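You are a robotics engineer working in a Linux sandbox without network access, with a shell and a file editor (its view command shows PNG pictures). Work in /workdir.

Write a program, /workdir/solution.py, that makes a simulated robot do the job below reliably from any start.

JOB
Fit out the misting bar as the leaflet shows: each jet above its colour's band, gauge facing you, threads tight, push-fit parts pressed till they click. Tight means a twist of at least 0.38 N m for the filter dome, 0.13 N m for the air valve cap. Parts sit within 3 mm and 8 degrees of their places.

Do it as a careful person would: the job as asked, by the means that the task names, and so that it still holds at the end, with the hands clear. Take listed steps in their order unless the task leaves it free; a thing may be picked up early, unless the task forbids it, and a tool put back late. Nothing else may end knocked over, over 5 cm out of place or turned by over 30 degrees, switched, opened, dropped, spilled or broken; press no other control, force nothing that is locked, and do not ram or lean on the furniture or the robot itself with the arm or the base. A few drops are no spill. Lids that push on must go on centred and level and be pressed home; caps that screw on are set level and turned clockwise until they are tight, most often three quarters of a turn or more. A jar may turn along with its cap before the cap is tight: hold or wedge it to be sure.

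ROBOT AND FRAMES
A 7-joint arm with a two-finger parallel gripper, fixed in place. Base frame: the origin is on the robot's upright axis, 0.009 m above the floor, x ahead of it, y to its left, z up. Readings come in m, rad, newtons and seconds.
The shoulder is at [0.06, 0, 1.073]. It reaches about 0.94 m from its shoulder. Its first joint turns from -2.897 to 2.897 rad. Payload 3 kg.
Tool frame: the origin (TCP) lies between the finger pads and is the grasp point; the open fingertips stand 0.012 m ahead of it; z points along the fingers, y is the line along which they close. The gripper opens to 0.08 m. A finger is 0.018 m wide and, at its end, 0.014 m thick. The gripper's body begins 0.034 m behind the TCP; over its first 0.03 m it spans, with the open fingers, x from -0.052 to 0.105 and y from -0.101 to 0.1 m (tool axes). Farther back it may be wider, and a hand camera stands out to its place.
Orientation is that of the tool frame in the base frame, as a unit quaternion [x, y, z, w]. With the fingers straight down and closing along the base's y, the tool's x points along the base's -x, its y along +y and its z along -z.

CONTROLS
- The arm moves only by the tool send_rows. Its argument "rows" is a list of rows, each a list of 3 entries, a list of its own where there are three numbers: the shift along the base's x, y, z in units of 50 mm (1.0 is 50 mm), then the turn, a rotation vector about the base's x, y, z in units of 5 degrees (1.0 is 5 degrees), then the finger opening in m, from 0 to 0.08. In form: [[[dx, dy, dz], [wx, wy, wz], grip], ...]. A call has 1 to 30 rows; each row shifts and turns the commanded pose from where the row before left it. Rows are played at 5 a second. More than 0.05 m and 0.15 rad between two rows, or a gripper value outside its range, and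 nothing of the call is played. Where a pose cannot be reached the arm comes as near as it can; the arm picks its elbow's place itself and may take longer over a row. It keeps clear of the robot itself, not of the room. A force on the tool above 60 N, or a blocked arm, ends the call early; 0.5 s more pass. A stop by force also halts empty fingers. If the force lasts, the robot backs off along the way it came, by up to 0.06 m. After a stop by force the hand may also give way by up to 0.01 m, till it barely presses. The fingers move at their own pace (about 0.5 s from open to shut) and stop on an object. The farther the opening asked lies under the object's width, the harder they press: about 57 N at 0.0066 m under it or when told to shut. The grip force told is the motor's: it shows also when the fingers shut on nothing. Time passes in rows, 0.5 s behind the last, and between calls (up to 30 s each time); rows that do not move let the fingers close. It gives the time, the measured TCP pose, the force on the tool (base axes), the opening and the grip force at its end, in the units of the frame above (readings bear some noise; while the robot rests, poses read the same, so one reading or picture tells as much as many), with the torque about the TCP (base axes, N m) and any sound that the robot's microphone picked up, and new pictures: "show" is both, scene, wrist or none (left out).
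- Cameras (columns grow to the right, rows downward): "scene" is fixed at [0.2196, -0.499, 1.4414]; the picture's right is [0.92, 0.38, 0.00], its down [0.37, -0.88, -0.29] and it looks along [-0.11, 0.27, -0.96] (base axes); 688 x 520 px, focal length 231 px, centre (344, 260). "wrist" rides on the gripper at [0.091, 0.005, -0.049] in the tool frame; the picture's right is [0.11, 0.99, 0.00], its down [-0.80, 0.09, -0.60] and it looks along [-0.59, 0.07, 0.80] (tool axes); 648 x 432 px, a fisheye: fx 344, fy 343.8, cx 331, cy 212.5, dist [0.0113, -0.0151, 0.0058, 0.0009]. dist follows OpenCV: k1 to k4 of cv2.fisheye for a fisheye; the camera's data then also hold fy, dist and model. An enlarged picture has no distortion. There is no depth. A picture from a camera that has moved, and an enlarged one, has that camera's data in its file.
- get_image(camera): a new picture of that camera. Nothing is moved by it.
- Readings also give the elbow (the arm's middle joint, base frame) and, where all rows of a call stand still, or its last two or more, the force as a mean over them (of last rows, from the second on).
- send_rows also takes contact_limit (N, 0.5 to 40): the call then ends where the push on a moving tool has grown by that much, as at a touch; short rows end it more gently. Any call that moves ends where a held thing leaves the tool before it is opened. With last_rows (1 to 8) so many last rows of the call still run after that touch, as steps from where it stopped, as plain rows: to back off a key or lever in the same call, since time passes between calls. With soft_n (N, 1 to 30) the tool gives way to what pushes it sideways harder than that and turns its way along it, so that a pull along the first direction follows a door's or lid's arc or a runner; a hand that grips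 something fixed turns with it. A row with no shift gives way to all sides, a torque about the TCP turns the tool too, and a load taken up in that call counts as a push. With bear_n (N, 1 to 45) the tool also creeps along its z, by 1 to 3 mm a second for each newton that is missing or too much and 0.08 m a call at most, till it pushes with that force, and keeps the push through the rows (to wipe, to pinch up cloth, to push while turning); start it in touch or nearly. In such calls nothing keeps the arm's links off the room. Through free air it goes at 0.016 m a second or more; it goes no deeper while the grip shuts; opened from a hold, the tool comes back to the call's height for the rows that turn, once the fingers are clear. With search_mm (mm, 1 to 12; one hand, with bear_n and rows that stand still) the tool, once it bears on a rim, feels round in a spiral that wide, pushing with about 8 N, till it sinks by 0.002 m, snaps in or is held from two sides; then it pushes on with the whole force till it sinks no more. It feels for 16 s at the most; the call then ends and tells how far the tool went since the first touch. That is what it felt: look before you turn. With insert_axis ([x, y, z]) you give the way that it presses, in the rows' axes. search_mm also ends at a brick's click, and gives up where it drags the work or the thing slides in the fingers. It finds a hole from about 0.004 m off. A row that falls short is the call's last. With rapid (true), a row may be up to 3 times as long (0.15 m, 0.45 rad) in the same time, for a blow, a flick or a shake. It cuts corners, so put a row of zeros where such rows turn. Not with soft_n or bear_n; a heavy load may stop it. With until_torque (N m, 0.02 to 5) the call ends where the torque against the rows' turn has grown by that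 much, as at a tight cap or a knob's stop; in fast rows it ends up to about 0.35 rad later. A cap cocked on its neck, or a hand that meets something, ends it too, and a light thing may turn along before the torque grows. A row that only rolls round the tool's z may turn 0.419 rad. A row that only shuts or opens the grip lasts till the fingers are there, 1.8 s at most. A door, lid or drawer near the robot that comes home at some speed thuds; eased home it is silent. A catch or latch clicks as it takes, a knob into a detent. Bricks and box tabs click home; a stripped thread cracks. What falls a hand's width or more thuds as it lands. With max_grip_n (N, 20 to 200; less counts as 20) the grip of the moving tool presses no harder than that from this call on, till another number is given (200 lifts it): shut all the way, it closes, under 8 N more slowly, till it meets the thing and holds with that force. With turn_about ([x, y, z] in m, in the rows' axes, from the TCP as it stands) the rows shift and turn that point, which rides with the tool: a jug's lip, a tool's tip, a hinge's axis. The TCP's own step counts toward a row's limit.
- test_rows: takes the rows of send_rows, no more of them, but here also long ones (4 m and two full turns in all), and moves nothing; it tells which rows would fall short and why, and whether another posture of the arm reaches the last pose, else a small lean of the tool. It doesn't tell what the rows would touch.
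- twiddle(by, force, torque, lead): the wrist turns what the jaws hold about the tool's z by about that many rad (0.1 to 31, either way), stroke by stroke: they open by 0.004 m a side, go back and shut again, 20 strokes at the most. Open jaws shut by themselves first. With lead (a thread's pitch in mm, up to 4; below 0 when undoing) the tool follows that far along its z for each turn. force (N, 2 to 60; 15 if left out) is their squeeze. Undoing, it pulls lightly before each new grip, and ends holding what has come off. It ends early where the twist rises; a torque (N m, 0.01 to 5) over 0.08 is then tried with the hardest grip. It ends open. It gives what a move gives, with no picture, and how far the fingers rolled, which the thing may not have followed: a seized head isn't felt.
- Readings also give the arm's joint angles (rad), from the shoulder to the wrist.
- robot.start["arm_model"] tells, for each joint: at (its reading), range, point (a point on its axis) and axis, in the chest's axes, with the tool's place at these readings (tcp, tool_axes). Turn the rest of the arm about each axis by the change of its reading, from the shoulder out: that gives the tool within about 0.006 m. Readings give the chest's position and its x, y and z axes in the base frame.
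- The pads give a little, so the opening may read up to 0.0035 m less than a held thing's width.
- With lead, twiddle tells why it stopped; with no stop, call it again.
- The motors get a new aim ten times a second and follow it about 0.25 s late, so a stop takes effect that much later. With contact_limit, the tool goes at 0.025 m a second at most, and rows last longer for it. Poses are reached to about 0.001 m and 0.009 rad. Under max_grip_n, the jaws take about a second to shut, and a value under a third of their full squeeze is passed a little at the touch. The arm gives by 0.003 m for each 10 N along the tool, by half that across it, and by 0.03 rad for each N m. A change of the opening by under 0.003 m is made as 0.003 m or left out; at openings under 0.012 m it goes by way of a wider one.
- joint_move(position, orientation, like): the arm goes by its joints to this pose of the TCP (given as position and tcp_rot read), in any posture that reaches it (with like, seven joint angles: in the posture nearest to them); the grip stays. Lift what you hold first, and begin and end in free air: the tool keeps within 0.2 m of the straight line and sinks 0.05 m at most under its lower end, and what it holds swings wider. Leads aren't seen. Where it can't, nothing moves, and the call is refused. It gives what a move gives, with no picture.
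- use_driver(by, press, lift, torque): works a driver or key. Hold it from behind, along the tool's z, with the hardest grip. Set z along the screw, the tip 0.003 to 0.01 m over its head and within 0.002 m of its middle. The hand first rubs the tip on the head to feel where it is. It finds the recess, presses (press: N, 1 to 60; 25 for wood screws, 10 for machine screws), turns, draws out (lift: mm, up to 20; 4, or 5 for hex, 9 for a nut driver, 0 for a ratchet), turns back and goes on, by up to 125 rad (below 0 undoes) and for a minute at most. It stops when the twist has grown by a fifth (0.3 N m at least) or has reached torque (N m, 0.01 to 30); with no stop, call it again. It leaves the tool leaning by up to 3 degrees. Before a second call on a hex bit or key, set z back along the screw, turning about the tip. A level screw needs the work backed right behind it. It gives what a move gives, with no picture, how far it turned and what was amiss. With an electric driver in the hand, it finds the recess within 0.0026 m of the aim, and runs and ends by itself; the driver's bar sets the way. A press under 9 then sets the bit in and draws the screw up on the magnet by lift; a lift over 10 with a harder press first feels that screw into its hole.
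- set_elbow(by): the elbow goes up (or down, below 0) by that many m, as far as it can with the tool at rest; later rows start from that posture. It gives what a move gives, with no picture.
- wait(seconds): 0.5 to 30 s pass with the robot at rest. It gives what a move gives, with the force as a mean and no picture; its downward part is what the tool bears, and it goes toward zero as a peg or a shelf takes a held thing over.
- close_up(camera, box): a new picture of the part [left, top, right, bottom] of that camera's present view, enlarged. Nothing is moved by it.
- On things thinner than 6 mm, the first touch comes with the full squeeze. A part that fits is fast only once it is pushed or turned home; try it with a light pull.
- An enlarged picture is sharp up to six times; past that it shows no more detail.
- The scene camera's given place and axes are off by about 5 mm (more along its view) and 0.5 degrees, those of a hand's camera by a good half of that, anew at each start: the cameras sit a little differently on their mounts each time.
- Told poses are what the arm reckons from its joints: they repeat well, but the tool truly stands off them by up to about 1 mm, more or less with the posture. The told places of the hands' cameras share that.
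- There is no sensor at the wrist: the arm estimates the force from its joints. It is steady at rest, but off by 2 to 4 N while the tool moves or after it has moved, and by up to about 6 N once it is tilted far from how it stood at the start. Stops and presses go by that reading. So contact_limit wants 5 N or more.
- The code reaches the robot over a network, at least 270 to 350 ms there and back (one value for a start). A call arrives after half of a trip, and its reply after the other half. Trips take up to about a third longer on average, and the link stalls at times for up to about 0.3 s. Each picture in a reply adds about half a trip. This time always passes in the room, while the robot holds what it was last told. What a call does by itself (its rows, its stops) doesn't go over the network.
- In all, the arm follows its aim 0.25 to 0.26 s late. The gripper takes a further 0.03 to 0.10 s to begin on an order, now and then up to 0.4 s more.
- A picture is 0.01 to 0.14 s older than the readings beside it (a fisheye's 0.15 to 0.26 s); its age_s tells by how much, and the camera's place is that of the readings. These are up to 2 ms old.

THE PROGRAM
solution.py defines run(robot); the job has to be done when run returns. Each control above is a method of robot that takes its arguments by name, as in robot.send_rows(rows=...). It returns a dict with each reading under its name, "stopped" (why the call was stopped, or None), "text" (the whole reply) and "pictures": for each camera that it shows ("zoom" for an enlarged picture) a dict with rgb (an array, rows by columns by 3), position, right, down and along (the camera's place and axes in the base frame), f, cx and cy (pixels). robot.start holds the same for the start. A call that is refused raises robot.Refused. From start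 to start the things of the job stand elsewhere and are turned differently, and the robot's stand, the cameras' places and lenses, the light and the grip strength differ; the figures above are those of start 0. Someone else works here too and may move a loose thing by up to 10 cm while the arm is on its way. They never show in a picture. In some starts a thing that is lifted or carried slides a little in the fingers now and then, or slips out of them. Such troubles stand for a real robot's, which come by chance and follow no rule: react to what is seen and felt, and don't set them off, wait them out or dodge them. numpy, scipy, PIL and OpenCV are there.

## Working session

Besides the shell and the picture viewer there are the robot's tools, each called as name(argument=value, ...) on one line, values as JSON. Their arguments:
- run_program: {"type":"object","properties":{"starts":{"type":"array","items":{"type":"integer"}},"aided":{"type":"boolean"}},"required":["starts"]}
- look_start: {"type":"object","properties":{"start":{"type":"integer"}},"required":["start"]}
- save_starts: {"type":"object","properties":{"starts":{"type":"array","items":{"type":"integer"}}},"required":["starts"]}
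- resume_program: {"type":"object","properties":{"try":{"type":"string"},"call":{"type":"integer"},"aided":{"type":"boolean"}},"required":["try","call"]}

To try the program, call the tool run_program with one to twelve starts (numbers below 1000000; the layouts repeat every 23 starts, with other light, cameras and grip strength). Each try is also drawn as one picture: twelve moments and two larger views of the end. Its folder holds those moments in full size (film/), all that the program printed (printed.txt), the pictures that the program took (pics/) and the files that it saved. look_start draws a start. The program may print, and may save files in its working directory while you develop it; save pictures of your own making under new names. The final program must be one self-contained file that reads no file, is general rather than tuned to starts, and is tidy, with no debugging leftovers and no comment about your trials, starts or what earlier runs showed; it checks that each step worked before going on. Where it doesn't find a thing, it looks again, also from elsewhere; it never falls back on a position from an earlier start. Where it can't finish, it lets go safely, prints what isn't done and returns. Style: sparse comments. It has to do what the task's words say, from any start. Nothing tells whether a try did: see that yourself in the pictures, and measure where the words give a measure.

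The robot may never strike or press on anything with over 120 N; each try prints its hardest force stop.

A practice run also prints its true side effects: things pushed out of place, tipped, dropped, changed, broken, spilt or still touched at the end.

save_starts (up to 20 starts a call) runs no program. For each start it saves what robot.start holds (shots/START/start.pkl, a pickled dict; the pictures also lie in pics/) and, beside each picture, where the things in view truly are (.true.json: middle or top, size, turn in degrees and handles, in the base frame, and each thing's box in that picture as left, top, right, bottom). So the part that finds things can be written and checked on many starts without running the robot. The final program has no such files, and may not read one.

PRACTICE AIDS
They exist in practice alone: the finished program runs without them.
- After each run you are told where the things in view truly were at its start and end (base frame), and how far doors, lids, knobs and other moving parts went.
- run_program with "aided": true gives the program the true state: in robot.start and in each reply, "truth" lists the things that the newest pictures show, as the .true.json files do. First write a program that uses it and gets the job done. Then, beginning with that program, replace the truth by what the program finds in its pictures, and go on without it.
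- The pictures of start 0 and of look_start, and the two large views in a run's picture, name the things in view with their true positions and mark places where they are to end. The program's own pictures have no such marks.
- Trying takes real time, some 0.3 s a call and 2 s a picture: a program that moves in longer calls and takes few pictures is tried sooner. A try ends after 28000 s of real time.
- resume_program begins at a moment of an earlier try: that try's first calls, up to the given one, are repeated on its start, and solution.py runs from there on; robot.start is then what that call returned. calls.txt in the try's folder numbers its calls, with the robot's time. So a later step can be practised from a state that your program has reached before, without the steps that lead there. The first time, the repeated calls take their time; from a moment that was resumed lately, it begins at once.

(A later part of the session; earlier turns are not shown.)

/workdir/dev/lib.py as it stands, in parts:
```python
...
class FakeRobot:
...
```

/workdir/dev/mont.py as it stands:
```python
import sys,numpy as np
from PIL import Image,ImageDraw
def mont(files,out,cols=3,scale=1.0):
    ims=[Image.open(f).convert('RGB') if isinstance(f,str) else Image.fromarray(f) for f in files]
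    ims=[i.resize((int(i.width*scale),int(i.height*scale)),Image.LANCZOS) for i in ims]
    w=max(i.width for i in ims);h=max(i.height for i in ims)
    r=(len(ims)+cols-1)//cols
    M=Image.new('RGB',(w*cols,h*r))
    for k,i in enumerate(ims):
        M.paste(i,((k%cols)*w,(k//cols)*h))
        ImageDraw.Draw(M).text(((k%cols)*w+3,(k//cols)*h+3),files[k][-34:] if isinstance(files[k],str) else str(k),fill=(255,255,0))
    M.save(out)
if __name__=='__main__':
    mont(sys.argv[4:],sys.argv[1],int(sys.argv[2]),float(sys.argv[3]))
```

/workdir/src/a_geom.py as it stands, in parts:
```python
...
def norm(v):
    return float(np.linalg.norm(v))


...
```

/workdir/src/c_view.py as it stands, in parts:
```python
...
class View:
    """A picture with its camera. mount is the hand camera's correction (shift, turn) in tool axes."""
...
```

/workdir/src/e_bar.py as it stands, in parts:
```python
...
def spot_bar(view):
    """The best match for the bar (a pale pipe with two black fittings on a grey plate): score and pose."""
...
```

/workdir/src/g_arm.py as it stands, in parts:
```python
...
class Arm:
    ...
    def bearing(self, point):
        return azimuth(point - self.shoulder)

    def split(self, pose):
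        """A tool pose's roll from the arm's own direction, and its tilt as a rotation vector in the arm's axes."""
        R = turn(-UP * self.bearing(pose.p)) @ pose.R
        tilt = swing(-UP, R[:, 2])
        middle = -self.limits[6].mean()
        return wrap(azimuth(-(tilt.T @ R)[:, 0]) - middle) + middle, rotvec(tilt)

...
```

run_program(starts=[92,95,96,97,101,102,103,104,106,108,110,112])

```text
start 92: the program ran to its end; ended at 5575 s after 2042 calls; force stops 0; side effects: mb jet on the floor; picture: runs/049_start92/film.png
truly, at the start (base frame, m): seal ring middle [0.713, -0.156, 0.759], turned -145.0 degrees; valve float middle [0.642, -0.097, 0.75], turned -32.0 degrees; mesh cartridge middle [0.363, -0.66, 0.762], turned 76.0 degrees; filter dome middle [0.546, -0.337, 0.757], turned 113.0 degrees; air valve cap middle [0.309, -0.766, 0.744], turned -134.0 degrees; small pressure gauge middle [0.602, -0.261, 0.765], turned -2.0 degrees; mist riser middle [0.484, -0.48, 0.778], turned 50.0 degrees; mist riser middle [0.43, -0.512, 0.778], turned -162.0 degrees; mist riser middle [0.375, -0.545, 0.778], turned 144.0 degrees; mist riser middle [0.321, -0.577, 0.778], turned 145.0 degrees; blue jet middle [0.205, -0.612, 0.74], turned -54.0 degrees; orange jet middle [0.39, -0.334, 0.74], turned 43.0 degrees; green jet middle [0.554, -0.686, 0.74], turned -119.0 degrees; red jet middle [0.59, -0.578, 0.739], turned -74.0 degrees; mist spreader middle [0.496, -0.232, 0.74], turned 120.0 degrees; mist spreader middle [0.553, -0.137, 0.74], turned 151.0 degrees
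truly, at the end (base frame, m): seal ring middle [0.735, -0.322, 0.794], turned -146.0 degrees; mesh cartridge middle [0.736, -0.323, 0.826], turned 94.0 degrees; filter dome middle [0.586, -0.299, 0.758], turned -71.0 degrees; air valve cap middle [0.46, -0.635, 0.816], turned -10.0 degrees; small pressure gauge middle [0.687, -0.378, 0.814], turned -131.0 degrees; mist riser middle [0.523, -0.443, 0.741], turned -152.0 degrees; mist riser middle [0.558, -0.381, 0.739], turned 149.0 degrees; mist riser middle [0.641, -0.429, 0.82], turned 163.0 degrees; mist riser middle [0.596, -0.48, 0.82], turned 179.0 degrees; blue jet middle [0.641, -0.429, 0.869], turned 138.0 degrees; orange jet middle [0.596, -0.48, 0.869], turned 139.0 degrees; green jet middle [0.721, -0.998, 0.737], turned -41.0 degrees; mist spreader middle [0.619, -0.366, 0.74], turned 81.0 degrees; mist spreader middle [0.641, -0.429, 0.886], turned -134.0 degrees; mist spreader middle [0.596, -0.48, 0.886], turned 2.0 degrees; gauge block middle [0.684, -0.179, 0.748], turned -141.0 degrees
FAILED dome
FAILED riser
FAILED riser
FAILED green jet
FAILED red jet
FAILED spreader
FAILED spreader

start 95: the program ran to its end; ended at 1563 s after 749 calls; force stops 0; side effects: none; picture: runs/049_start95/film.png
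truly, at the start (base frame, m): seal ring middle [0.166, 0.582, 0.774], turned -35.0 degrees; valve float middle [0.824, 0.191, 0.765], turned 90.0 degrees; mesh cartridge middle [0.426, 0.494, 0.777], turned 106.0 degrees; filter dome middle [0.064, 0.715, 0.772], turned -63.0 degrees; air valve cap middle [0.311, 0.553, 0.76], turned -57.0 degrees; small pressure gauge middle [0.309, 0.452, 0.758], turned -59.0 degrees; mist riser middle [0.49, 0.378, 0.791], turned -175.0 degrees; mist riser middle [0.544, 0.353, 0.791], turned -165.0 degrees; mist riser middle [0.597, 0.327, 0.791], turned -59.0 degrees; mist riser middle [0.651, 0.301, 0.791], turned -27.0 degrees; orange jet middle [0.635, 0.166, 0.756], turned -147.0 degrees; green jet middle [0.425, 0.272, 0.756], turned -25.0 degrees; red jet middle [0.775, 0.338, 0.756], turned 69.0 degrees; mist spreader middle [0.33, 0.363, 0.756], turned -57.0 degrees; mist spreader middle [0.457, 0.427, 0.756], turned -145.0 degrees; mist spreader middle [0.375, 0.404, 0.756], turned 96.0 degrees
truly, at the end (base frame, m): 
FAILED cap

start 96: the program ran to its end; ended at 3202 s after 1359 calls; force stops 0; side effects: mb gauge on the floor; mb jet on the floor; picture: runs/049_start96/film.png
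truly, at the start (base frame, m): seal ring middle [0.353, 0.424, 0.767], turned 98.0 degrees; valve float middle [0.916, 0.115, 0.758], turned 69.0 degrees; mesh cartridge middle [0.523, 0.174, 0.77], turned -152.0 degrees; filter dome middle [0.5, 0.26, 0.765], turned -122.0 degrees; air valve cap middle [0.721, -0.138, 0.753], turned -141.0 degrees; small pressure gauge middle [0.377, 0.638, 0.752], turned 70.0 degrees; mist riser middle [0.562, 0.12, 0.783], turned -58.0 degrees; mist riser middle [0.595, 0.075, 0.783], turned -51.0 degrees; mist riser middle [0.628, 0.029, 0.783], turned 117.0 degrees; mist riser middle [0.661, -0.016, 0.783], turned 173.0 degrees; blue jet middle [0.373, 0.273, 0.749], turned 155.0 degrees; orange jet middle [0.837, 0.043, 0.749], turned -124.0 degrees; green jet middle [0.926, -0.022, 0.749], turned 94.0 degrees; red jet middle [0.722, 0.328, 0.749], turned -97.0 degrees; mist spreader middle [0.742, 0.032, 0.75], turned 137.0 degrees; mist spreader middle [0.653, 0.118, 0.75], turned -59.0 degrees
truly, at the end (base frame, m): seal ring middle [0.572, 0.448, 0.798], turned 96.0 degrees; filter dome middle [0.572, 0.448, 0.83], turned 138.0 degrees; air valve cap middle [0.765, 0.132, 0.817], turned 156.0 degrees; mist riser middle [0.638, 0.34, 0.821], turned -41.0 degrees; mist riser middle [0.67, 0.288, 0.821], turned -34.0 degrees; mist riser middle [0.701, 0.236, 0.821], turned 133.0 degrees; mist riser middle [0.733, 0.184, 0.821], turned -171.0 degrees; blue jet middle [0.638, 0.34, 0.864], turned 178.0 degrees; orange jet middle [0.67, 0.288, 0.864], turned 177.0 degrees; green jet middle [0.701, 0.236, 0.864], turned 140.0 degrees; mist spreader middle [0.701, 0.236, 0.88], turned 123.0 degrees; mist spreader middle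 [0.67, 0.288, 0.88], turned -58.0 degrees; mist spreader middle [0.638, 0.34, 0.88], turned -116.0 degrees; mist spreader middle [0.732, 0.184, 0.866], turned -95.0 degrees; misting parts block middle [0.587, 0.034, 0.749], turned -54.0 degrees; leaflet middle [0.811, 0.548, 0.866], turned -47.0 degrees
FAILED gauge
FAILED red jet
FAILED spreader

start 97: the program ran to its end; ended at 1526 s after 675 calls; force stops 0; side effects: mb top is still touched; picture: runs/049_start97/film.png
truly, at the start (base frame, m): seal ring middle [0.236, 0.414, 0.762], turned 1.0 degrees; valve float middle [0.705, -0.029, 0.753], turned -30.0 degrees; mesh cartridge middle [0.412, 0.301, 0.766], turned 119.0 degrees; filter dome middle [0.257, 0.231, 0.76], turned -86.0 degrees; air valve cap middle [0.797, -0.128, 0.747], turned 127.0 degrees; small pressure gauge middle [0.335, 0.332, 0.769], turned -96.0 degrees; mist riser middle [0.514, 0.133, 0.781], turned 48.0 degrees; mist riser middle [0.547, 0.077, 0.781], turned 23.0 degrees; mist riser middle [0.58, 0.021, 0.781], turned 65.0 degrees; mist riser middle [0.613, -0.035, 0.781], turned 82.0 degrees; blue jet middle [0.763, -0.058, 0.742], turned -169.0 degrees; orange jet middle [0.567, -0.144, 0.742], turned -73.0 degrees; green jet middle [0.504, 0.28, 0.751], turned 65.0 degrees; red jet middle [0.441, -0.011, 0.742], turned -19.0 degrees; mist spreader middle [0.459, 0.217, 0.743], turned 28.0 degrees; mist spreader middle [0.397, 0.028, 0.743], turned 101.0 degrees
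truly, at the end (base frame, m): seal ring middle [0.439, 0.434, 0.798], turned -9.0 degrees; filter dome middle [0.439, 0.434, 0.835], turned -27.0 degrees; air valve cap middle [0.683, 0.083, 0.82], turned 61.0 degrees; small pressure gauge middle [0.482, 0.371, 0.819], turned -55.0 degrees; mist riser middle [0.522, 0.314, 0.825], turned 68.0 degrees; mist riser middle [0.643, 0.141, 0.825], turned 30.0 degrees; mist riser middle [0.562, 0.256, 0.825], turned 85.0 degrees; mist riser middle [0.602, 0.198, 0.825], turned 125.0 degrees; blue jet middle [0.522, 0.314, 0.875], turned -18.0 degrees; orange jet middle [0.562, 0.256, 0.875], turned -103.0 degrees; green jet middle [0.602, 0.198, 0.875], turned -97.0 degrees; red jet middle [0.643, 0.141, 0.875], turned -156.0 degrees; mist spreader middle [0.522, 0.314, 0.893], turned 32.0 degrees; mist spreader middle [0.562, 0.256, 0.893], turned 122.0 degrees; mist spreader middle [0.605, 0.77, 0.743], turned 46.0 degrees; mist spreader middle [0.397, 0.375, 0.947], turned 115.0 degrees
FAILED spreader
FAILED spreader

start 101: the program ran to its end; ended at 7390 s after 2612 calls; force stops 0; side effects: mb bowl on the floor; mb top was dropped, not set down; picture: runs/049_start101/film.png
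truly, at the start (base frame, m): seal ring middle [0.197, 0.564, 0.765], turned 119.0 degrees; valve float middle [0.751, 0.277, 0.756], turned 105.0 degrees; mesh cartridge middle [0.302, 0.615, 0.768], turned 166.0 degrees; filter dome middle [0.253, 0.795, 0.763], turned 77.0 degrees; air valve cap middle [0.443, 0.434, 0.75], turned -41.0 degrees; small pressure gauge middle [0.147, 0.764, 0.749], turned 1.0 degrees; mist riser middle [0.49, 0.391, 0.783], turned 136.0 degrees; mist riser middle [0.529, 0.344, 0.783], turned 84.0 degrees; mist riser middle [0.568, 0.297, 0.783], turned -20.0 degrees; mist riser middle [0.607, 0.25, 0.783], turned 122.0 degrees; blue jet middle [0.664, 0.247, 0.746], turned 13.0 degrees; orange jet middle [0.327, 0.439, 0.746], turned 51.0 degrees; green jet middle [0.71, 0.137, 0.746], turned -63.0 degrees; red jet middle [0.378, 0.269, 0.746], turned -167.0 degrees; mist spreader middle [0.397, 0.458, 0.747], turned 168.0 degrees; mist spreader middle [0.33, 0.536, 0.747], turned -178.0 degrees
truly, at the end (base frame, m): seal ring middle [0.374, 0.682, 0.799], turned 113.0 degrees; valve float middle [0.648, 0.387, 0.809], turned 118.0 degrees; mesh cartridge middle [0.426, 0.724, 0.757], turned -53.0 degrees; filter dome middle [-0.609, 0.294, 0.023], turned -58.0 degrees; air valve cap middle [0.44, 0.514, 0.75], turned 90.0 degrees; small pressure gauge middle [0.423, 0.629, 0.818], turned -47.0 degrees; mist riser middle [0.476, 0.487, 0.749], turned 149.0 degrees; mist riser middle [0.468, 0.581, 0.824], turned 97.0 degrees; mist riser middle [0.513, 0.532, 0.824], turned 7.0 degrees; mist riser middle [0.513, 0.437, 0.75], turned -69.0 degrees; blue jet middle [0.468, 0.581, 0.87], turned -156.0 degrees; orange jet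 middle [0.513, 0.532, 0.87], turned -114.0 degrees; green jet middle [0.935, 0.446, 0.746], turned -17.0 degrees; red jet middle [0.566, 0.651, 0.746], turned 55.0 degrees; mist spreader middle [0.524, 0.331, 0.763], turned -121.0 degrees; mist spreader middle [0.468, 0.581, 0.888], turned 180.0 degrees
FAILED cap
FAILED dome
FAILED riser
FAILED riser
FAILED green jet
FAILED red jet
FAILED spreader
FAILED spreader

start 102: the program ran to its end; ended at 1915 s after 871 calls; force stops 0; side effects: none; picture: runs/049_start102/film.png
truly, at the start (base frame, m): seal ring middle [0.339, 0.692, 0.757], turned -79.0 degrees; valve float middle [0.556, 0.017, 0.748], turned -149.0 degrees; mesh cartridge middle [0.401, 0.367, 0.759], turned -10.0 degrees; filter dome middle [0.423, 0.761, 0.755], turned -36.0 degrees; air valve cap middle [0.712, 0.201, 0.743], turned 169.0 degrees; small pressure gauge middle [0.409, 0.549, 0.742], turned -38.0 degrees; mist riser middle [0.479, 0.32, 0.773], turned -65.0 degrees; mist riser middle [0.503, 0.27, 0.773], turned -65.0 degrees; mist riser middle [0.526, 0.219, 0.773], turned -65.0 degrees; mist riser middle [0.549, 0.169, 0.773], turned -65.0 degrees; blue jet middle [0.383, 0.168, 0.739], turned 102.0 degrees; orange jet middle [0.337, 0.522, 0.739], turned 51.0 degrees; green jet middle [0.594, 0.301, 0.747], turned 107.0 degrees; red jet middle [0.52, 0.392, 0.74], turned 28.0 degrees; mist spreader middle [0.354, 0.305, 0.74], turned 58.0 degrees; mist spreader middle [0.518, 0.512, 0.74], turned -52.0 degrees
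truly, at the end (base frame, m): seal ring middle [0.558, 0.616, 0.787], turned -21.0 degrees; valve float middle [0.637, 0.26, 0.796], turned -120.0 degrees; filter dome middle [0.558, 0.616, 0.819], turned -107.0 degrees; air valve cap middle [0.636, 0.26, 0.806], turned -157.0 degrees; small pressure gauge middle [0.572, 0.553, 0.805], turned -78.0 degrees; mist riser middle [0.61, 0.377, 0.81], turned -124.0 degrees; mist riser middle [0.584, 0.494, 0.81], turned -44.0 degrees; mist riser middle [0.597, 0.436, 0.81], turned -48.0 degrees; mist riser middle [0.623, 0.318, 0.81], turned -87.0 degrees; blue jet middle [0.584, 0.494, 0.852], turned -139.0 degrees; orange jet middle [0.597, 0.436, 0.852], turned 161.0 degrees; green jet middle [0.61, 0.377, 0.852], turned -6.0 degrees; red jet middle [0.623, 0.318, 0.852], turned -178.0 degrees; mist spreader middle [0.61, 0.377, 0.868], turned 8.0 degrees; mist spreader middle [0.623, 0.318, 0.868], turned 142.0 degrees; mist spreader middle [0.597, 0.436, 0.868], turned 136.0 degrees

start 103: the program ran to its end; ended at 3585 s after 1348 calls; force stops 0; side effects: none; picture: runs/049_start103/film.png
truly, at the start (base frame, m): seal ring middle [0.356, 0.582, 0.766], turned 120.0 degrees; valve float middle [0.606, 0.304, 0.758], turned -140.0 degrees; mesh cartridge middle [0.521, 0.612, 0.769], turned 158.0 degrees; filter dome middle [0.483, 0.443, 0.764], turned 10.0 degrees; air valve cap middle [0.541, 0.328, 0.752], turned 166.0 degrees; small pressure gauge middle [0.436, 0.323, 0.751], turned 19.0 degrees; mist riser middle [0.621, 0.249, 0.783], turned -118.0 degrees; mist riser middle [0.646, 0.197, 0.783], turned -42.0 degrees; mist riser middle [0.671, 0.145, 0.783], turned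 -93.0 degrees; mist riser middle [0.696, 0.093, 0.783], turned 118.0 degrees; blue jet middle [0.841, 0.016, 0.748], turned -121.0 degrees; orange jet middle [0.789, 0.134, 0.748], turned -32.0 degrees; green jet middle [0.498, 0.217, 0.748], turned 42.0 degrees; red jet middle [0.532, 0.171, 0.748], turned -81.0 degrees; mist spreader middle [0.508, 0.298, 0.749], turned -13.0 degrees; mist spreader middle [0.692, 0.302, 0.757], turned 38.0 degrees
truly, at the end (base frame, m): seal ring middle [0.571, 0.529, 0.798], turned 112.0 degrees; valve float middle [0.726, 0.211, 0.75], turned 35.0 degrees; filter dome middle [0.57, 0.529, 0.831], turned -64.0 degrees; air valve cap middle [0.795, 0.223, 0.818], turned -77.0 degrees; small pressure gauge middle [0.61, 0.474, 0.816], turned -54.0 degrees; mist riser middle [0.647, 0.424, 0.822], turned -97.0 degrees; mist riser middle [0.721, 0.323, 0.822], turned -142.0 degrees; mist riser middle [0.684, 0.374, 0.822], turned -74.0 degrees; mist riser middle [0.67, 0.217, 0.748], turned 24.0 degrees; blue jet middle [0.647, 0.424, 0.866], turned -109.0 degrees; orange jet middle [0.684, 0.374, 0.866], turned 26.0 degrees; green jet middle [0.721, 0.323, 0.866], turned 10.0 degrees; mist spreader middle [0.684, 0.374, 0.882], turned -38.0 degrees; mist spreader middle [0.647, 0.424, 0.882], turned 59.0 degrees; mist spreader middle [0.702, 0.399, 0.756], turned -6.0 degrees; mist spreader middle [0.721, 0.323, 0.882], turned -139.0 degrees
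FAILED float
FAILED riser
FAILED red jet
FAILED spreader

start 104: the program ran to its end; ended at 1544 s after 644 calls; force stops 0; side effects: none; picture: runs/049_start104/film.png
truly, at the start (base frame, m): seal ring middle [0.113, 0.577, 0.756], turned 153.0 degrees; valve float middle [0.476, 0.386, 0.747], turned -47.0 degrees; mesh cartridge middle [0.071, 0.741, 0.759], turned -75.0 degrees; filter dome middle [0.264, 0.571, 0.754], turned -12.0 degrees; air valve cap middle [0.644, 0.347, 0.742], turned 114.0 degrees; small pressure gauge middle [0.13, 0.668, 0.741], turned 110.0 degrees; mist riser middle [0.359, 0.373, 0.773], turned -136.0 degrees; mist riser middle [0.404, 0.337, 0.773], turned 62.0 degrees; mist riser middle [0.449, 0.301, 0.773], turned 130.0 degrees; mist riser middle [0.494, 0.265, 0.773], turned 150.0 degrees; blue jet middle [0.366, 0.289, 0.752], turned 131.0 degrees; orange jet middle [0.219, 0.463, 0.738], turned 66.0 degrees; green jet middle [0.333, 0.469, 0.738], turned -27.0 degrees; red jet middle [0.55, 0.174, 0.738], turned 137.0 degrees; mist spreader middle [0.186, 0.42, 0.739], turned -58.0 degrees; mist spreader middle [0.303, 0.396, 0.739], turned 95.0 degrees
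truly, at the end (base frame, m): seal ring middle [0.278, 0.683, 0.788], turned 146.0 degrees; filter dome middle [0.279, 0.683, 0.821], turned 106.0 degrees; air valve cap middle [0.552, 0.42, 0.807], turned 16.0 degrees; small pressure gauge middle [0.327, 0.636, 0.806], turned -44.0 degrees; mist riser middle [0.372, 0.593, 0.811], turned -119.0 degrees; mist riser middle [0.462, 0.507, 0.811], turned -90.0 degrees; mist riser middle [0.507, 0.463, 0.811], turned 57.0 degrees; mist riser middle [0.417, 0.55, 0.811], turned -180.0 degrees; blue jet middle [0.372, 0.593, 0.856], turned 147.0 degrees; orange jet middle [0.417, 0.55, 0.856], turned -131.0 degrees; green jet middle [0.462, 0.507, 0.856], turned 176.0 degrees; red jet middle [0.507, 0.463, 0.856], turned -64.0 degrees; mist spreader middle [0.417, 0.55, 0.872], turned -72.0 degrees; mist spreader middle [0.462, 0.507, 0.872], turned 35.0 degrees; mist spreader middle [0.372, 0.593, 0.872], turned -39.0 degrees; mist spreader middle [0.507, 0.463, 0.872], turned -101.0 degrees

start 106: the program ran to its end; ended at 1413 s after 628 calls; force stops 0; side effects: none; picture: runs/049_start106/film.png
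truly, at the start (base frame, m): seal ring middle [0.342, 0.42, 0.773], turned 151.0 degrees; valve float middle [0.503, 0.191, 0.765], turned -164.0 degrees; mesh cartridge middle [0.752, -0.012, 0.776], turned -65.0 degrees; filter dome middle [0.487, 0.603, 0.771], turned -83.0 degrees; air valve cap middle [0.843, -0.025, 0.759], turned -36.0 degrees; small pressure gauge middle [0.331, 0.529, 0.758], turned 125.0 degrees; mist riser middle [0.636, 0.191, 0.79], turned 68.0 degrees; mist riser middle [0.669, 0.145, 0.79], turned -146.0 degrees; mist riser middle [0.701, 0.099, 0.79], turned 54.0 degrees; mist riser middle [0.734, 0.053, 0.79], turned -157.0 degrees; blue jet middle [0.64, -0.063, 0.756], turned -92.0 degrees; orange jet middle [0.716, 0.305, 0.763], turned 98.0 degrees; green jet middle [0.824, 0.023, 0.756], turned 8.0 degrees; red jet middle [0.813, 0.111, 0.756], turned -66.0 degrees; mist spreader middle [0.581, 0.294, 0.756], turned 4.0 degrees; mist spreader middle [0.513, 0.274, 0.756], turned -4.0 degrees
truly, at the end (base frame, m): seal ring middle [0.534, 0.502, 0.804], turned 168.0 degrees; filter dome middle [0.534, 0.503, 0.837], turned 105.0 degrees; air valve cap middle [0.745, 0.194, 0.824], turned -134.0 degrees; small pressure gauge middle [0.571, 0.448, 0.822], turned -55.0 degrees; mist riser middle [0.71, 0.245, 0.828], turned -108.0 degrees; mist riser middle [0.675, 0.296, 0.828], turned 40.0 degrees; mist riser middle [0.606, 0.397, 0.828], turned 89.0 degrees; mist riser middle [0.64, 0.346, 0.828], turned -130.0 degrees; blue jet middle [0.606, 0.397, 0.871], turned -159.0 degrees; orange jet middle [0.64, 0.346, 0.871], turned -113.0 degrees; green jet middle [0.675, 0.296, 0.871], turned -131.0 degrees; red jet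 middle [0.71, 0.245, 0.871], turned -152.0 degrees; mist spreader middle [0.64, 0.346, 0.887], turned -16.0 degrees; mist spreader middle [0.71, 0.245, 0.887], turned -14.0 degrees; mist spreader middle [0.675, 0.296, 0.887], turned -53.0 degrees; mist spreader middle [0.606, 0.397, 0.887], turned 84.0 degrees

start 108: the program ran to its end; ended at 12 s after 6 calls; force stops 0; side effects: none; picture: runs/049_start108/film.png
truly, at the start (base frame, m): seal ring middle [0.049, 0.551, 0.76], turned 144.0 degrees; valve float middle [0.515, 0.274, 0.75], turned 56.0 degrees; mesh cartridge middle [0.141, 0.703, 0.763], turned -57.0 degrees; filter dome middle [-0.049, 0.629, 0.758], turned 36.0 degrees; air valve cap middle [0.591, 0.12, 0.744], turned -120.0 degrees; small pressure gauge middle [0.307, 0.472, 0.742], turned 0.0 degrees; mist riser middle [0.332, 0.371, 0.779], turned -76.0 degrees; mist riser middle [0.379, 0.326, 0.779], turned -77.0 degrees; mist riser middle [0.425, 0.281, 0.779], turned -156.0 degrees; mist riser middle [0.471, 0.236, 0.779], turned -141.0 degrees; blue jet middle [0.354, 0.163, 0.74], turned 112.0 degrees; orange jet middle [0.253, 0.262, 0.74], turned 30.0 degrees; green jet middle [0.501, 0.179, 0.74], turned 20.0 degrees; red jet middle [0.155, 0.604, 0.74], turned -120.0 degrees; mist spreader middle [0.185, 0.442, 0.74], turned 65.0 degrees; mist spreader middle [0.258, 0.517, 0.74], turned 5.0 degrees
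truly, at the end (base frame, m): seal ring middle [0.049, 0.551, 0.76], turned 144.0 degrees; valve float middle [0.515, 0.274, 0.75], turned 56.0 degrees; mesh cartridge middle [0.141, 0.703, 0.763], turned -57.0 degrees; filter dome middle [-0.049, 0.629, 0.758], turned 36.0 degrees; air valve cap middle [0.591, 0.12, 0.744], turned -120.0 degrees; small pressure gauge middle [0.307, 0.472, 0.742], turned 0.0 degrees; mist riser middle [0.332, 0.371, 0.779], turned -76.0 degrees; mist riser middle [0.379, 0.326, 0.779], turned -77.0 degrees; mist riser middle [0.425, 0.281, 0.779], turned -156.0 degrees; mist riser middle [0.471, 0.236, 0.779], turned -141.0 degrees; blue jet middle [0.354, 0.163, 0.74], turned 112.0 degrees; orange jet middle [0.253, 0.262, 0.74], turned 30.0 degrees; green jet middle [0.501, 0.179, 0.74], turned 20.0 degrees; red jet middle [0.155, 0.604, 0.74], turned -120.0 degrees; mist spreader middle [0.185, 0.442, 0.74], turned 65.0 degrees; mist spreader middle [0.258, 0.517, 0.74], turned 5.0 degrees
one: job.find_bar(); job.survey(); first=0
                      ~~~~~~~~~~~~^^
  File "solution.py", line 1557, in find_bar
    rough = self.spot()
  File "solution.py", line 1541, in spot
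    arm.go(*arm.between(arm.aim, goal))
    ~~~~~~^^^^^^^^^^^^^^^^^^^^^^^^^^^^^
  File "solution.py", line 2109, in go
    return _go(s,*poses,stride=stride)
  File "solution.py", line 1140, in go
    raise Setback(f"the arm did not get through ({stopped or 'out of reach'})")
<run_path>.Setback: the arm did not get through (stopped in row 12: the arm was blocked; the commanded pose is now the measured one)

start 110: the program ran to its end; ended at 3378 s after 1500 calls; force stops 0; side effects: mb jet on the floor; picture: runs/049_start110/film.png
truly, at the start (base frame, m): seal ring middle [0.163, 0.592, 0.765], turned -41.0 degrees; valve float middle [0.4, 0.44, 0.757], turned -34.0 degrees; mesh cartridge middle [0.364, 0.522, 0.768], turned 170.0 degrees; filter dome middle [0.23, 0.712, 0.763], turned 5.0 degrees; air valve cap middle [0.811, 0.373, 0.751], turned 27.0 degrees; small pressure gauge middle [0.309, 0.778, 0.75], turned -127.0 degrees; mist riser middle [0.432, 0.38, 0.781], turned -102.0 degrees; mist riser middle [0.48, 0.35, 0.781], turned -164.0 degrees; mist riser middle [0.528, 0.321, 0.781], turned 131.0 degrees; mist riser middle [0.576, 0.292, 0.781], turned -86.0 degrees; blue jet middle [0.528, 0.148, 0.748], turned -97.0 degrees; orange jet middle [0.286, 0.409, 0.748], turned 74.0 degrees; green jet middle [0.686, 0.238, 0.748], turned 129.0 degrees; red jet middle [0.689, 0.317, 0.748], turned -139.0 degrees; mist spreader middle [0.261, 0.462, 0.748], turned 165.0 degrees; mist spreader middle [0.445, 0.471, 0.748], turned -95.0 degrees
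truly, at the end (base frame, m): seal ring middle [0.368, 0.653, 0.796], turned -40.0 degrees; filter dome middle [0.368, 0.653, 0.828], turned -145.0 degrees; air valve cap middle [0.634, 0.397, 0.815], turned 22.0 degrees; small pressure gauge middle [0.415, 0.608, 0.814], turned -171.0 degrees; mist riser middle [0.459, 0.566, 0.819], turned -86.0 degrees; mist riser middle [0.502, 0.523, 0.819], turned -163.0 degrees; mist riser middle [0.59, 0.439, 0.819], turned 147.0 degrees; mist riser middle [0.546, 0.481, 0.819], turned -70.0 degrees; orange jet middle [0.502, 0.523, 0.862], turned -93.0 degrees; green jet middle [0.546, 0.481, 0.862], turned -160.0 degrees; red jet middle [0.59, 0.439, 0.862], turned -8.0 degrees; mist spreader middle [0.502, 0.523, 0.878], turned 146.0 degrees; mist spreader middle [0.59, 0.439, 0.878], turned -79.0 degrees; mist spreader middle [0.546, 0.481, 0.878], turned -6.0 degrees; mist spreader middle [0.301, 0.483, 0.748], turned -134.0 degrees; misting parts block middle [0.488, 0.31, 0.747], turned -32.0 degrees
FAILED gauge
FAILED blue jet
FAILED spreader

start 112: the program ran to its end; ended at 3574 s after 1432 calls; force stops 1, the hardest at 60 N; side effects: mb top on the floor; mb riser was dropped, not set down; picture: runs/049_start112/film.png
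truly, at the start (base frame, m): seal ring middle [0.157, 0.702, 0.764], turned 147.0 degrees; valve float middle [0.151, 0.576, 0.756], turned -6.0 degrees; mesh cartridge middle [0.829, 0.222, 0.767], turned 80.0 degrees; filter dome middle [0.317, 0.417, 0.762], turned 16.0 degrees; air valve cap middle [0.826, 0.307, 0.75], turned -29.0 degrees; small pressure gauge middle [0.449, 0.389, 0.749], turned -167.0 degrees; mist riser middle [0.532, 0.382, 0.781], turned -20.0 degrees; mist riser middle [0.582, 0.356, 0.781], turned 114.0 degrees; mist riser middle [0.632, 0.329, 0.781], turned 121.0 degrees; mist riser middle [0.683, 0.303, 0.781], turned -20.0 degrees; orange jet middle [0.522, 0.456, 0.747], turned 105.0 degrees; green jet middle [0.378, 0.34, 0.747], turned 45.0 degrees; red jet middle [0.218, 0.461, 0.747], turned -4.0 degrees; mist spreader middle [0.482, 0.495, 0.747], turned 23.0 degrees; mist spreader middle [0.522, 0.251, 0.747], turned 83.0 degrees; mist spreader middle [0.467, 0.272, 0.747], turned -148.0 degrees
truly, at the end (base frame, m): valve float middle [0.677, 0.396, 0.805], turned -48.0 degrees; mesh cartridge middle [0.44, 0.41, 0.752], turned 175.0 degrees; filter dome middle [0.4, 0.646, 0.828], turned 26.0 degrees; air valve cap middle [0.677, 0.396, 0.815], turned -124.0 degrees; small pressure gauge middle [0.449, 0.601, 0.813], turned -42.0 degrees; mist riser middle [0.494, 0.56, 0.818], turned -3.0 degrees; mist riser middle [0.54, 0.519, 0.818], turned 135.0 degrees; mist riser middle [0.586, 0.478, 0.818], turned 124.0 degrees; mist riser middle [0.576, 0.396, 0.746], turned 67.0 degrees; blue jet middle [0.494, 0.56, 0.862], turned 166.0 degrees; orange jet middle [0.54, 0.519, 0.862], turned 33.0 degrees; green jet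 middle [0.586, 0.478, 0.862], turned -113.0 degrees; red jet middle [0.729, 0.426, 0.747], turned 97.0 degrees; mist spreader middle [0.494, 0.56, 0.878], turned 14.0 degrees; mist spreader middle [0.54, 0.519, 0.878], turned 101.0 degrees; mist spreader middle [0.586, 0.478, 0.878], turned 116.0 degrees
FAILED cartridge
FAILED riser
FAILED red jet
FAILED spreader
```

```bash
cd /workdir; cat > dev/drops.py <<'E'
import re,glob,sys,collections
for f in sorted(glob.glob(f'/workdir/runs/{sys.argv[1]}*/log.txt')):
    out=[]; drops=[]; sb=[]; last=''; first=None
    for l in open(f):
        if l.startswith('DROPPED'): drops.append(l.split()[1])
        if l.startswith('SETBACK'): sb.append(re.sub(r'the |is |there | of|\(.*','',' '.join(l.split()[2:]))[:26])
        if l.startswith('==') and 'None' not in l: last=l.split()[1]+re.sub(r'\.\d*| +(?= )','',l[l.index('['):].strip())
        if l.startswith('FILLED') and drops: out.append('ok:'+l.split()[-1][:4]+str(len(sb)))
        if l.startswith('FAILED'): out.append('\n   FAIL %s %s last %s %s'%(l[7:-1],drops,last,dict(collections.Counter(sb).most_common(3))))
        if l[:6] in('FILLED','FAILED'): drops=[]; sb=[]; last=''
    print(f.split('/')[-2],' '.join(sorted(out,key=lambda o:o[0]=='\n')))
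E
python dev/drops.py 049 | cut -c1-210; cat runs/049_start108/log.txt | head -8 | cut -c1-200
```

```text
049_start101 ok:cart1 ok:gaug2 ok:rise1 ok:jet1 ok:spre2 
   FAIL cap ['#163'] last #255[ 29 -65 23 ] tilt 178 az 123 {'no room to grip cap': 12, 'cap has slipped out finger': 1} 
   FAIL dome ['#278'] last #441[-208 2 33] tilt 89 az -0 {'dome not where it was expe': 10, 'dome has slipped out finge': 1, 'dome not to be found': 1} 
   FAIL riser ['#728'] last #995[107 -80 2] tilt 78 az 144 {'no room to grip riser': 12, 'no room to grip cap': 2, 'riser has slipped out fing': 1} 
   FAIL riser [] last #1129[105 -80 2] tilt 78 az 144 {'no room to grip riser': 10} 
   FAIL green jet [] last #1431[408 263 8] tilt 89 az -60 {'no room to grip green jet': 12, 'green jet not where it was': 1} 
   FAIL red jet ['#1505'] last #1833[189 10 17] tilt 91 az 34 {'red jet not where it was e': 9, 'no room to grip red jet': 3, 'red jet has slipped out fi': 1} 
   FAIL spreader [] last #2325[ 105 -154 7 ] tilt 76 az -5 {'spreader not where it was ': 4, 'spreader not to be found': 1, 'spreader has slipped out f': 1} 
   FAIL spreader [] last #2605[ 221 -128 35] tilt 177 az 92 {'no room to grip spreader': 7, 'spreader not to be found': 2, 'dome not where it was expe': 1}
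049_start102 ok:ring1 ok:cart1 ok:rise1 ok:rise1 ok:jet1 ok:jet3 ok:jet1 ok:spre1 ok:spre1
049_start103 ok:rise1 ok:rise1 ok:jet2 ok:jet1 ok:spre1 
   FAIL float ['#52'] last #210[216 -92 9] tilt 90 az 170 {'no room to grip riser': 10, 'fingers met something on t': 2, 'float has slipped out fing': 1} 
   FAIL riser [] last #746[ 220 -102 4] tilt 87 az 168 {'no room to grip riser': 12} 
   FAIL red jet [] last #1053[244 133 7] tilt 89 az -107 {'no room to grip red jet': 12, 'red jet not where it was e': 1} 
   FAIL spreader [] last #1340[46 35 13] tilt 76 az -47 {'spreader not where it was ': 2, 'spreader not to be found': 2, 'no room to grip spreader': 2}
049_start104 ok:rise2 ok:jet1 ok:jet1 ok:jet1
049_start106 ok:rise2 ok:rise1 ok:rise1 ok:spre2
049_start108 
049_start110 ok:floa1 ok:cap1 ok:dome1 ok:rise1 ok:jet1 ok:jet1 ok:jet1 
   FAIL gauge ['#263'] last #255[-62 -0 44] tilt 0 az 6 {'gauge not where it was exp': 4, 'gauge not to be found': 2, 'gauge has slipped out fing': 1} 
   FAIL blue jet ['#617'] last #608[ 332 -241 7] tilt 88 az -52 {'blue jet not to be found': 3, 'blue jet has slipped out f': 1} 
   FAIL spreader [] last #1390[ -0 -0 116] tilt 0 az 116 {'spreader not where it was ': 1}
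049_start112 ok:gaug1 ok:rise2 ok:jet1 ok:spre2 
   FAIL cartridge ['#119'] last #260[229 -25 22] tilt 81 az -115 {'no room to grip riser': 12, 'cartridge has slipped out ': 1} 
   FAIL riser [] last #649[131 -70 6] tilt 88 az 16 {'no room to grip riser': 12} 
   FAIL red jet ['#1003'] last #1180[254 46 7] tilt 89 az 49 {'no room to grip red jet': 6, 'red jet not where it was e': 5, 'red jet has slipped out fi': 1} 
   FAIL spreader [] last  {'spreader not to be found': 2}
049_start92 ok:floa1 ok:gaug1 ok:rise2 ok:rise3 ok:spre2 
   FAIL dome [] last #413[ -19 -120 27 ] tilt 91 az 150 {'no room to grip dome': 8, 'no room to grip gauge': 5} 
   FAIL riser [] last #1067[ 59 -85 6] tilt 88 az -168 {'no room to grip riser': 22} 
   FAIL riser [] last  {} 
   FAIL green jet ['#1160'] last #1275[ 31 -191 9 ] tilt 90 az -33 {'green jet not where it was': 3, 'green jet not to be found': 2, 'green jet has slipped out ': 1} 
   FAIL red jet [] last  {'red jet not to be found': 3} 
   FAIL spreader [] last #2035[-32 -58 18] tilt 176 az 106 {'no room to grip spreader': 12, 'spreader not to be found': 3} 
   FAIL spreader [] last  {}
049_start95 ok:floa1 ok:jet1 ok:jet1 ok:spre1 
   FAIL cap ['#248'] last #340[ 109 -108 21] tilt 179 az 176 {'no room to grip cap': 12, 'cap has slipped out finger': 1}
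049_start96 ok:floa1 ok:jet1 
   FAIL gauge ['#283'] last #273[-415 -86 7] tilt 89 az 39 {'gauge not to be found': 3, 'gauge has slipped out fing': 1} 
   FAIL red jet ['#676'] last #667[-304 -70 8] tilt 90 az -138 {'red jet not to be found': 3, 'red jet has slipped out fi': 1} 
   FAIL spreader [] last #1341[183 -1 116] tilt 0 az 46 {}
049_start97 ok:cart1 ok:gaug2 ok:rise1 ok:jet2 ok:jet1 
   FAIL spreader ['#652', '#665'] last #656[-130 -63 -1] tilt 4 az 155 {'spreader has slipped out f': 1, 'arm did not get through ': 1} 
   FAIL spreader [] last  {}
  #2 send 2 {'max_grip_n': 200} t2 [0.4728, 0.009, 1.0547] F [0. 0. 0.] w0.0 g28.9   
  #4 send 8  t5 [0.6103, 0.0122, 1.1149] F [ 2.  0. -1.] w80.0 g0.0   
  #6 send 15  t12 [0.5111, -0.243, 1.1151] F [ 1. -1. -2.] w80.0 g0.1 stopped in row 12: the arm was blocked  
   extra {'the wrist leant on something, up to 25 N': '', 'stops so far': 1} q [-0.24 -0.04 -0.25  1.98 -0.01  1.36  0.01]
Traceback (most recent call last):
  File "solution.py", line 2117, in run
    if STATE is None: job.find_bar(); job.survey(); first=0
                      ~~~~~~~~~~~~^^
```

save_starts(starts=[108,200,201,202,203,204,205,206,207,208,209,210,211,212,213,214,215,216,217,218])

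```text
shots/108: start.pkl, pics/000_scene.true.json, pics/000_wrist.true.json
shots/200: start.pkl, pics/000_scene.true.json, pics/000_wrist.true.json
shots/201: start.pkl, pics/000_scene.true.json, pics/000_wrist.true.json
shots/202: start.pkl, pics/000_scene.true.json, pics/000_wrist.true.json
shots/203: start.pkl, pics/000_scene.true.json, pics/000_wrist.true.json
shots/204: start.pkl, pics/000_scene.true.json, pics/000_wrist.true.json
shots/205: start.pkl, pics/000_scene.true.json, pics/000_wrist.true.json
shots/206: start.pkl, pics/000_scene.true.json, pics/000_wrist.true.json
shots/207: start.pkl, pics/000_scene.true.json, pics/000_wrist.true.json
shots/208: start.pkl, pics/000_scene.true.json, pics/000_wrist.true.json
shots/209: start.pkl, pics/000_scene.true.json, pics/000_wrist.true.json
shots/210: start.pkl, pics/000_scene.true.json, pics/000_wrist.true.json
shots/211: start.pkl, pics/000_scene.true.json, pics/000_wrist.true.json
shots/212: start.pkl, pics/000_scene.true.json, pics/000_wrist.true.json
shots/213: start.pkl, pics/000_scene.true.json, pics/000_wrist.true.json
shots/214: start.pkl, pics/000_scene.true.json, pics/000_wrist.true.json
shots/215: start.pkl, pics/000_scene.true.json, pics/000_wrist.true.json
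shots/216: start.pkl, pics/000_scene.true.json, pics/000_wrist.true.json
shots/217: start.pkl, pics/000_scene.true.json, pics/000_wrist.true.json
shots/218: start.pkl, pics/000_scene.true.json, pics/000_wrist.true.json
```

save_starts(starts=[219,220,221,222,223,224,225,226,227,228,229,230,231,232,233,234,235,236,237,238])

```text
shots/219: start.pkl, pics/000_scene.true.json, pics/000_wrist.true.json
shots/220: start.pkl, pics/000_scene.true.json, pics/000_wrist.true.json
shots/221: start.pkl, pics/000_scene.true.json, pics/000_wrist.true.json
shots/222: start.pkl, pics/000_scene.true.json, pics/000_wrist.true.json
shots/223: start.pkl, pics/000_scene.true.json, pics/000_wrist.true.json
shots/224: start.pkl, pics/000_scene.true.json, pics/000_wrist.true.json
shots/225: start.pkl, pics/000_scene.true.json, pics/000_wrist.true.json
shots/226: start.pkl, pics/000_scene.true.json, pics/000_wrist.true.json
shots/227: start.pkl, pics/000_scene.true.json, pics/000_wrist.true.json
shots/228: start.pkl, pics/000_scene.true.json, pics/000_wrist.true.json
shots/229: start.pkl, pics/000_scene.true.json, pics/000_wrist.true.json
shots/230: start.pkl, pics/000_scene.true.json, pics/000_wrist.true.json
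shots/231: start.pkl, pics/000_scene.true.json, pics/000_wrist.true.json
shots/232: start.pkl, pics/000_scene.true.json, pics/000_wrist.true.json
shots/233: start.pkl, pics/000_scene.true.json, pics/000_wrist.true.json
shots/234: start.pkl, pics/000_scene.true.json, pics/000_wrist.true.json
shots/235: start.pkl, pics/000_scene.true.json, pics/000_wrist.true.json
shots/236: start.pkl, pics/000_scene.true.json, pics/000_wrist.true.json
shots/237: start.pkl, pics/000_scene.true.json, pics/000_wrist.true.json
shots/238: start.pkl, pics/000_scene.true.json, pics/000_wrist.true.json
```

```bash
cd /workdir/dev; cat > t8.py <<'E'
from lib import *
def one(s):
    st=pickle.load(open(f'/workdir/shots/{s}/start.pkl','rb')); A=Arm(FakeRobot(st)); p,R,sc,m=pickle.load(open('cal.pkl','rb'))[s%23]
    out='%d L%d arm%4.0f bar%4.0f'%(s,s%23,np.degrees(A.bearing(A.tool.p)),np.degrees(A.bearing(p)))
    for c in('wrist','scene'):
        sco,b=spot_bar(View(st['pictures'][c],A.tool if c=='wrist' else None))
        out+=' %s%.2f%s'%(c[0],sco,'+' if b and norm((b.p-p)[:2])<.07 else '-')
    return out
if __name__=='__main__':
    from multiprocessing import Pool
    cv2.setNumThreads(0)
    r=Pool(2).map(one,[0,16,108]+list(range(200,239)))
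    for i in range(0,len(r),3): print(' | '.join(r[i:i+3]))
E
time python t8.py; cd ..; ls runs/049_start108/pics; python dev/mont.py /tmp/m.png 2 0.8 runs/049_start108/pics/*wrist.png shots/108/pics/000_scene.png
```

```text
0 L0 arm -22 bar -36 w0.21+ s0.60+ | 16 L16 arm  70 bar  64 w0.57+ s0.20- | 108 L16 arm   1 bar  64 w0.05- s0.26+
200 L16 arm  88 bar  64 w0.44+ s0.25+ | 201 L17 arm  38 bar  47 w0.43+ s0.39+ | 202 L18 arm  77 bar  55 w0.42+ s0.35+
203 L19 arm  -5 bar  52 w0.02- s0.75+ | 204 L20 arm  55 bar  52 w0.56+ s0.51+ | 205 L21 arm  79 bar  53 w0.41+ s0.38+
206 L22 arm   4 bar  50 w0.06- s0.48+ | 207 L0 arm -76 bar -36 w0.79+ s0.46+ | 208 L1 arm  56 bar  42 w0.55+ s0.49+
209 L2 arm  69 bar  64 w0.60+ s0.45+ | 210 L3 arm  59 bar  57 w0.72+ s0.42+ | 211 L4 arm -14 bar  30 w0.18+ s0.33+
212 L5 arm  25 bar  34 w0.65+ s0.42+ | 213 L6 arm  36 bar  58 w0.64+ s0.60+ | 214 L7 arm  78 bar  71 w0.84+ s0.39+
215 L8 arm  49 bar  60 w0.39+ s0.35+ | 216 L9 arm  -0 bar  55 w0.12- s0.65+ | 217 L10 arm  30 bar  43 w0.59+ s0.53+
218 L11 arm  28 bar  36 w0.58+ s0.63+ | 219 L12 arm  65 bar  62 w0.53+ s0.27+ | 220 L13 arm  30 bar  45 w0.50+ s0.32+
221 L14 arm  11 bar  36 w0.78+ s0.59+ | 222 L15 arm  41 bar  56 w0.63+ s0.63+ | 223 L16 arm   3 bar  64 w0.04- s0.24+
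224 L17 arm  40 bar  47 w0.67+ s0.24+ | 225 L18 arm  86 bar  55 w0.62+ s0.63+ | 226 L19 arm  82 bar  52 w0.66+ s0.58+
227 L20 arm  91 bar  52 w0.46+ s0.46+ | 228 L21 arm  44 bar  53 w0.58+ s0.48+ | 229 L22 arm  20 bar  50 w0.72+ s0.70+
230 L0 arm  -5 bar -36 w0.28+ s0.62+ | 231 L1 arm  77 bar  42 w0.35+ s0.54+ | 232 L2 arm  36 bar  64 w0.55+ s0.31+
233 L3 arm  88 bar  57 w0.68+ s0.77+ | 234 L4 arm -26 bar  30 w0.49+ s0.69+ | 235 L5 arm  15 bar  34 w0.68+ s0.62+
236 L6 arm  19 bar  58 w0.15- s0.61+ | 237 L7 arm  76 bar  71 w0.62+ s0.60+ | 238 L8 arm  96 bar  60 w0.38+ s0.36+
000_scene.json
000_scene.png
000_wrist.json
000_wrist.png
001_wrist.json
001_wrist.png
003_zoom.json
003_zoom.png
005_wrist.json
005_wrist.png
real	2m7.418s
user	3m34.554s
sys	0m4.489s
```

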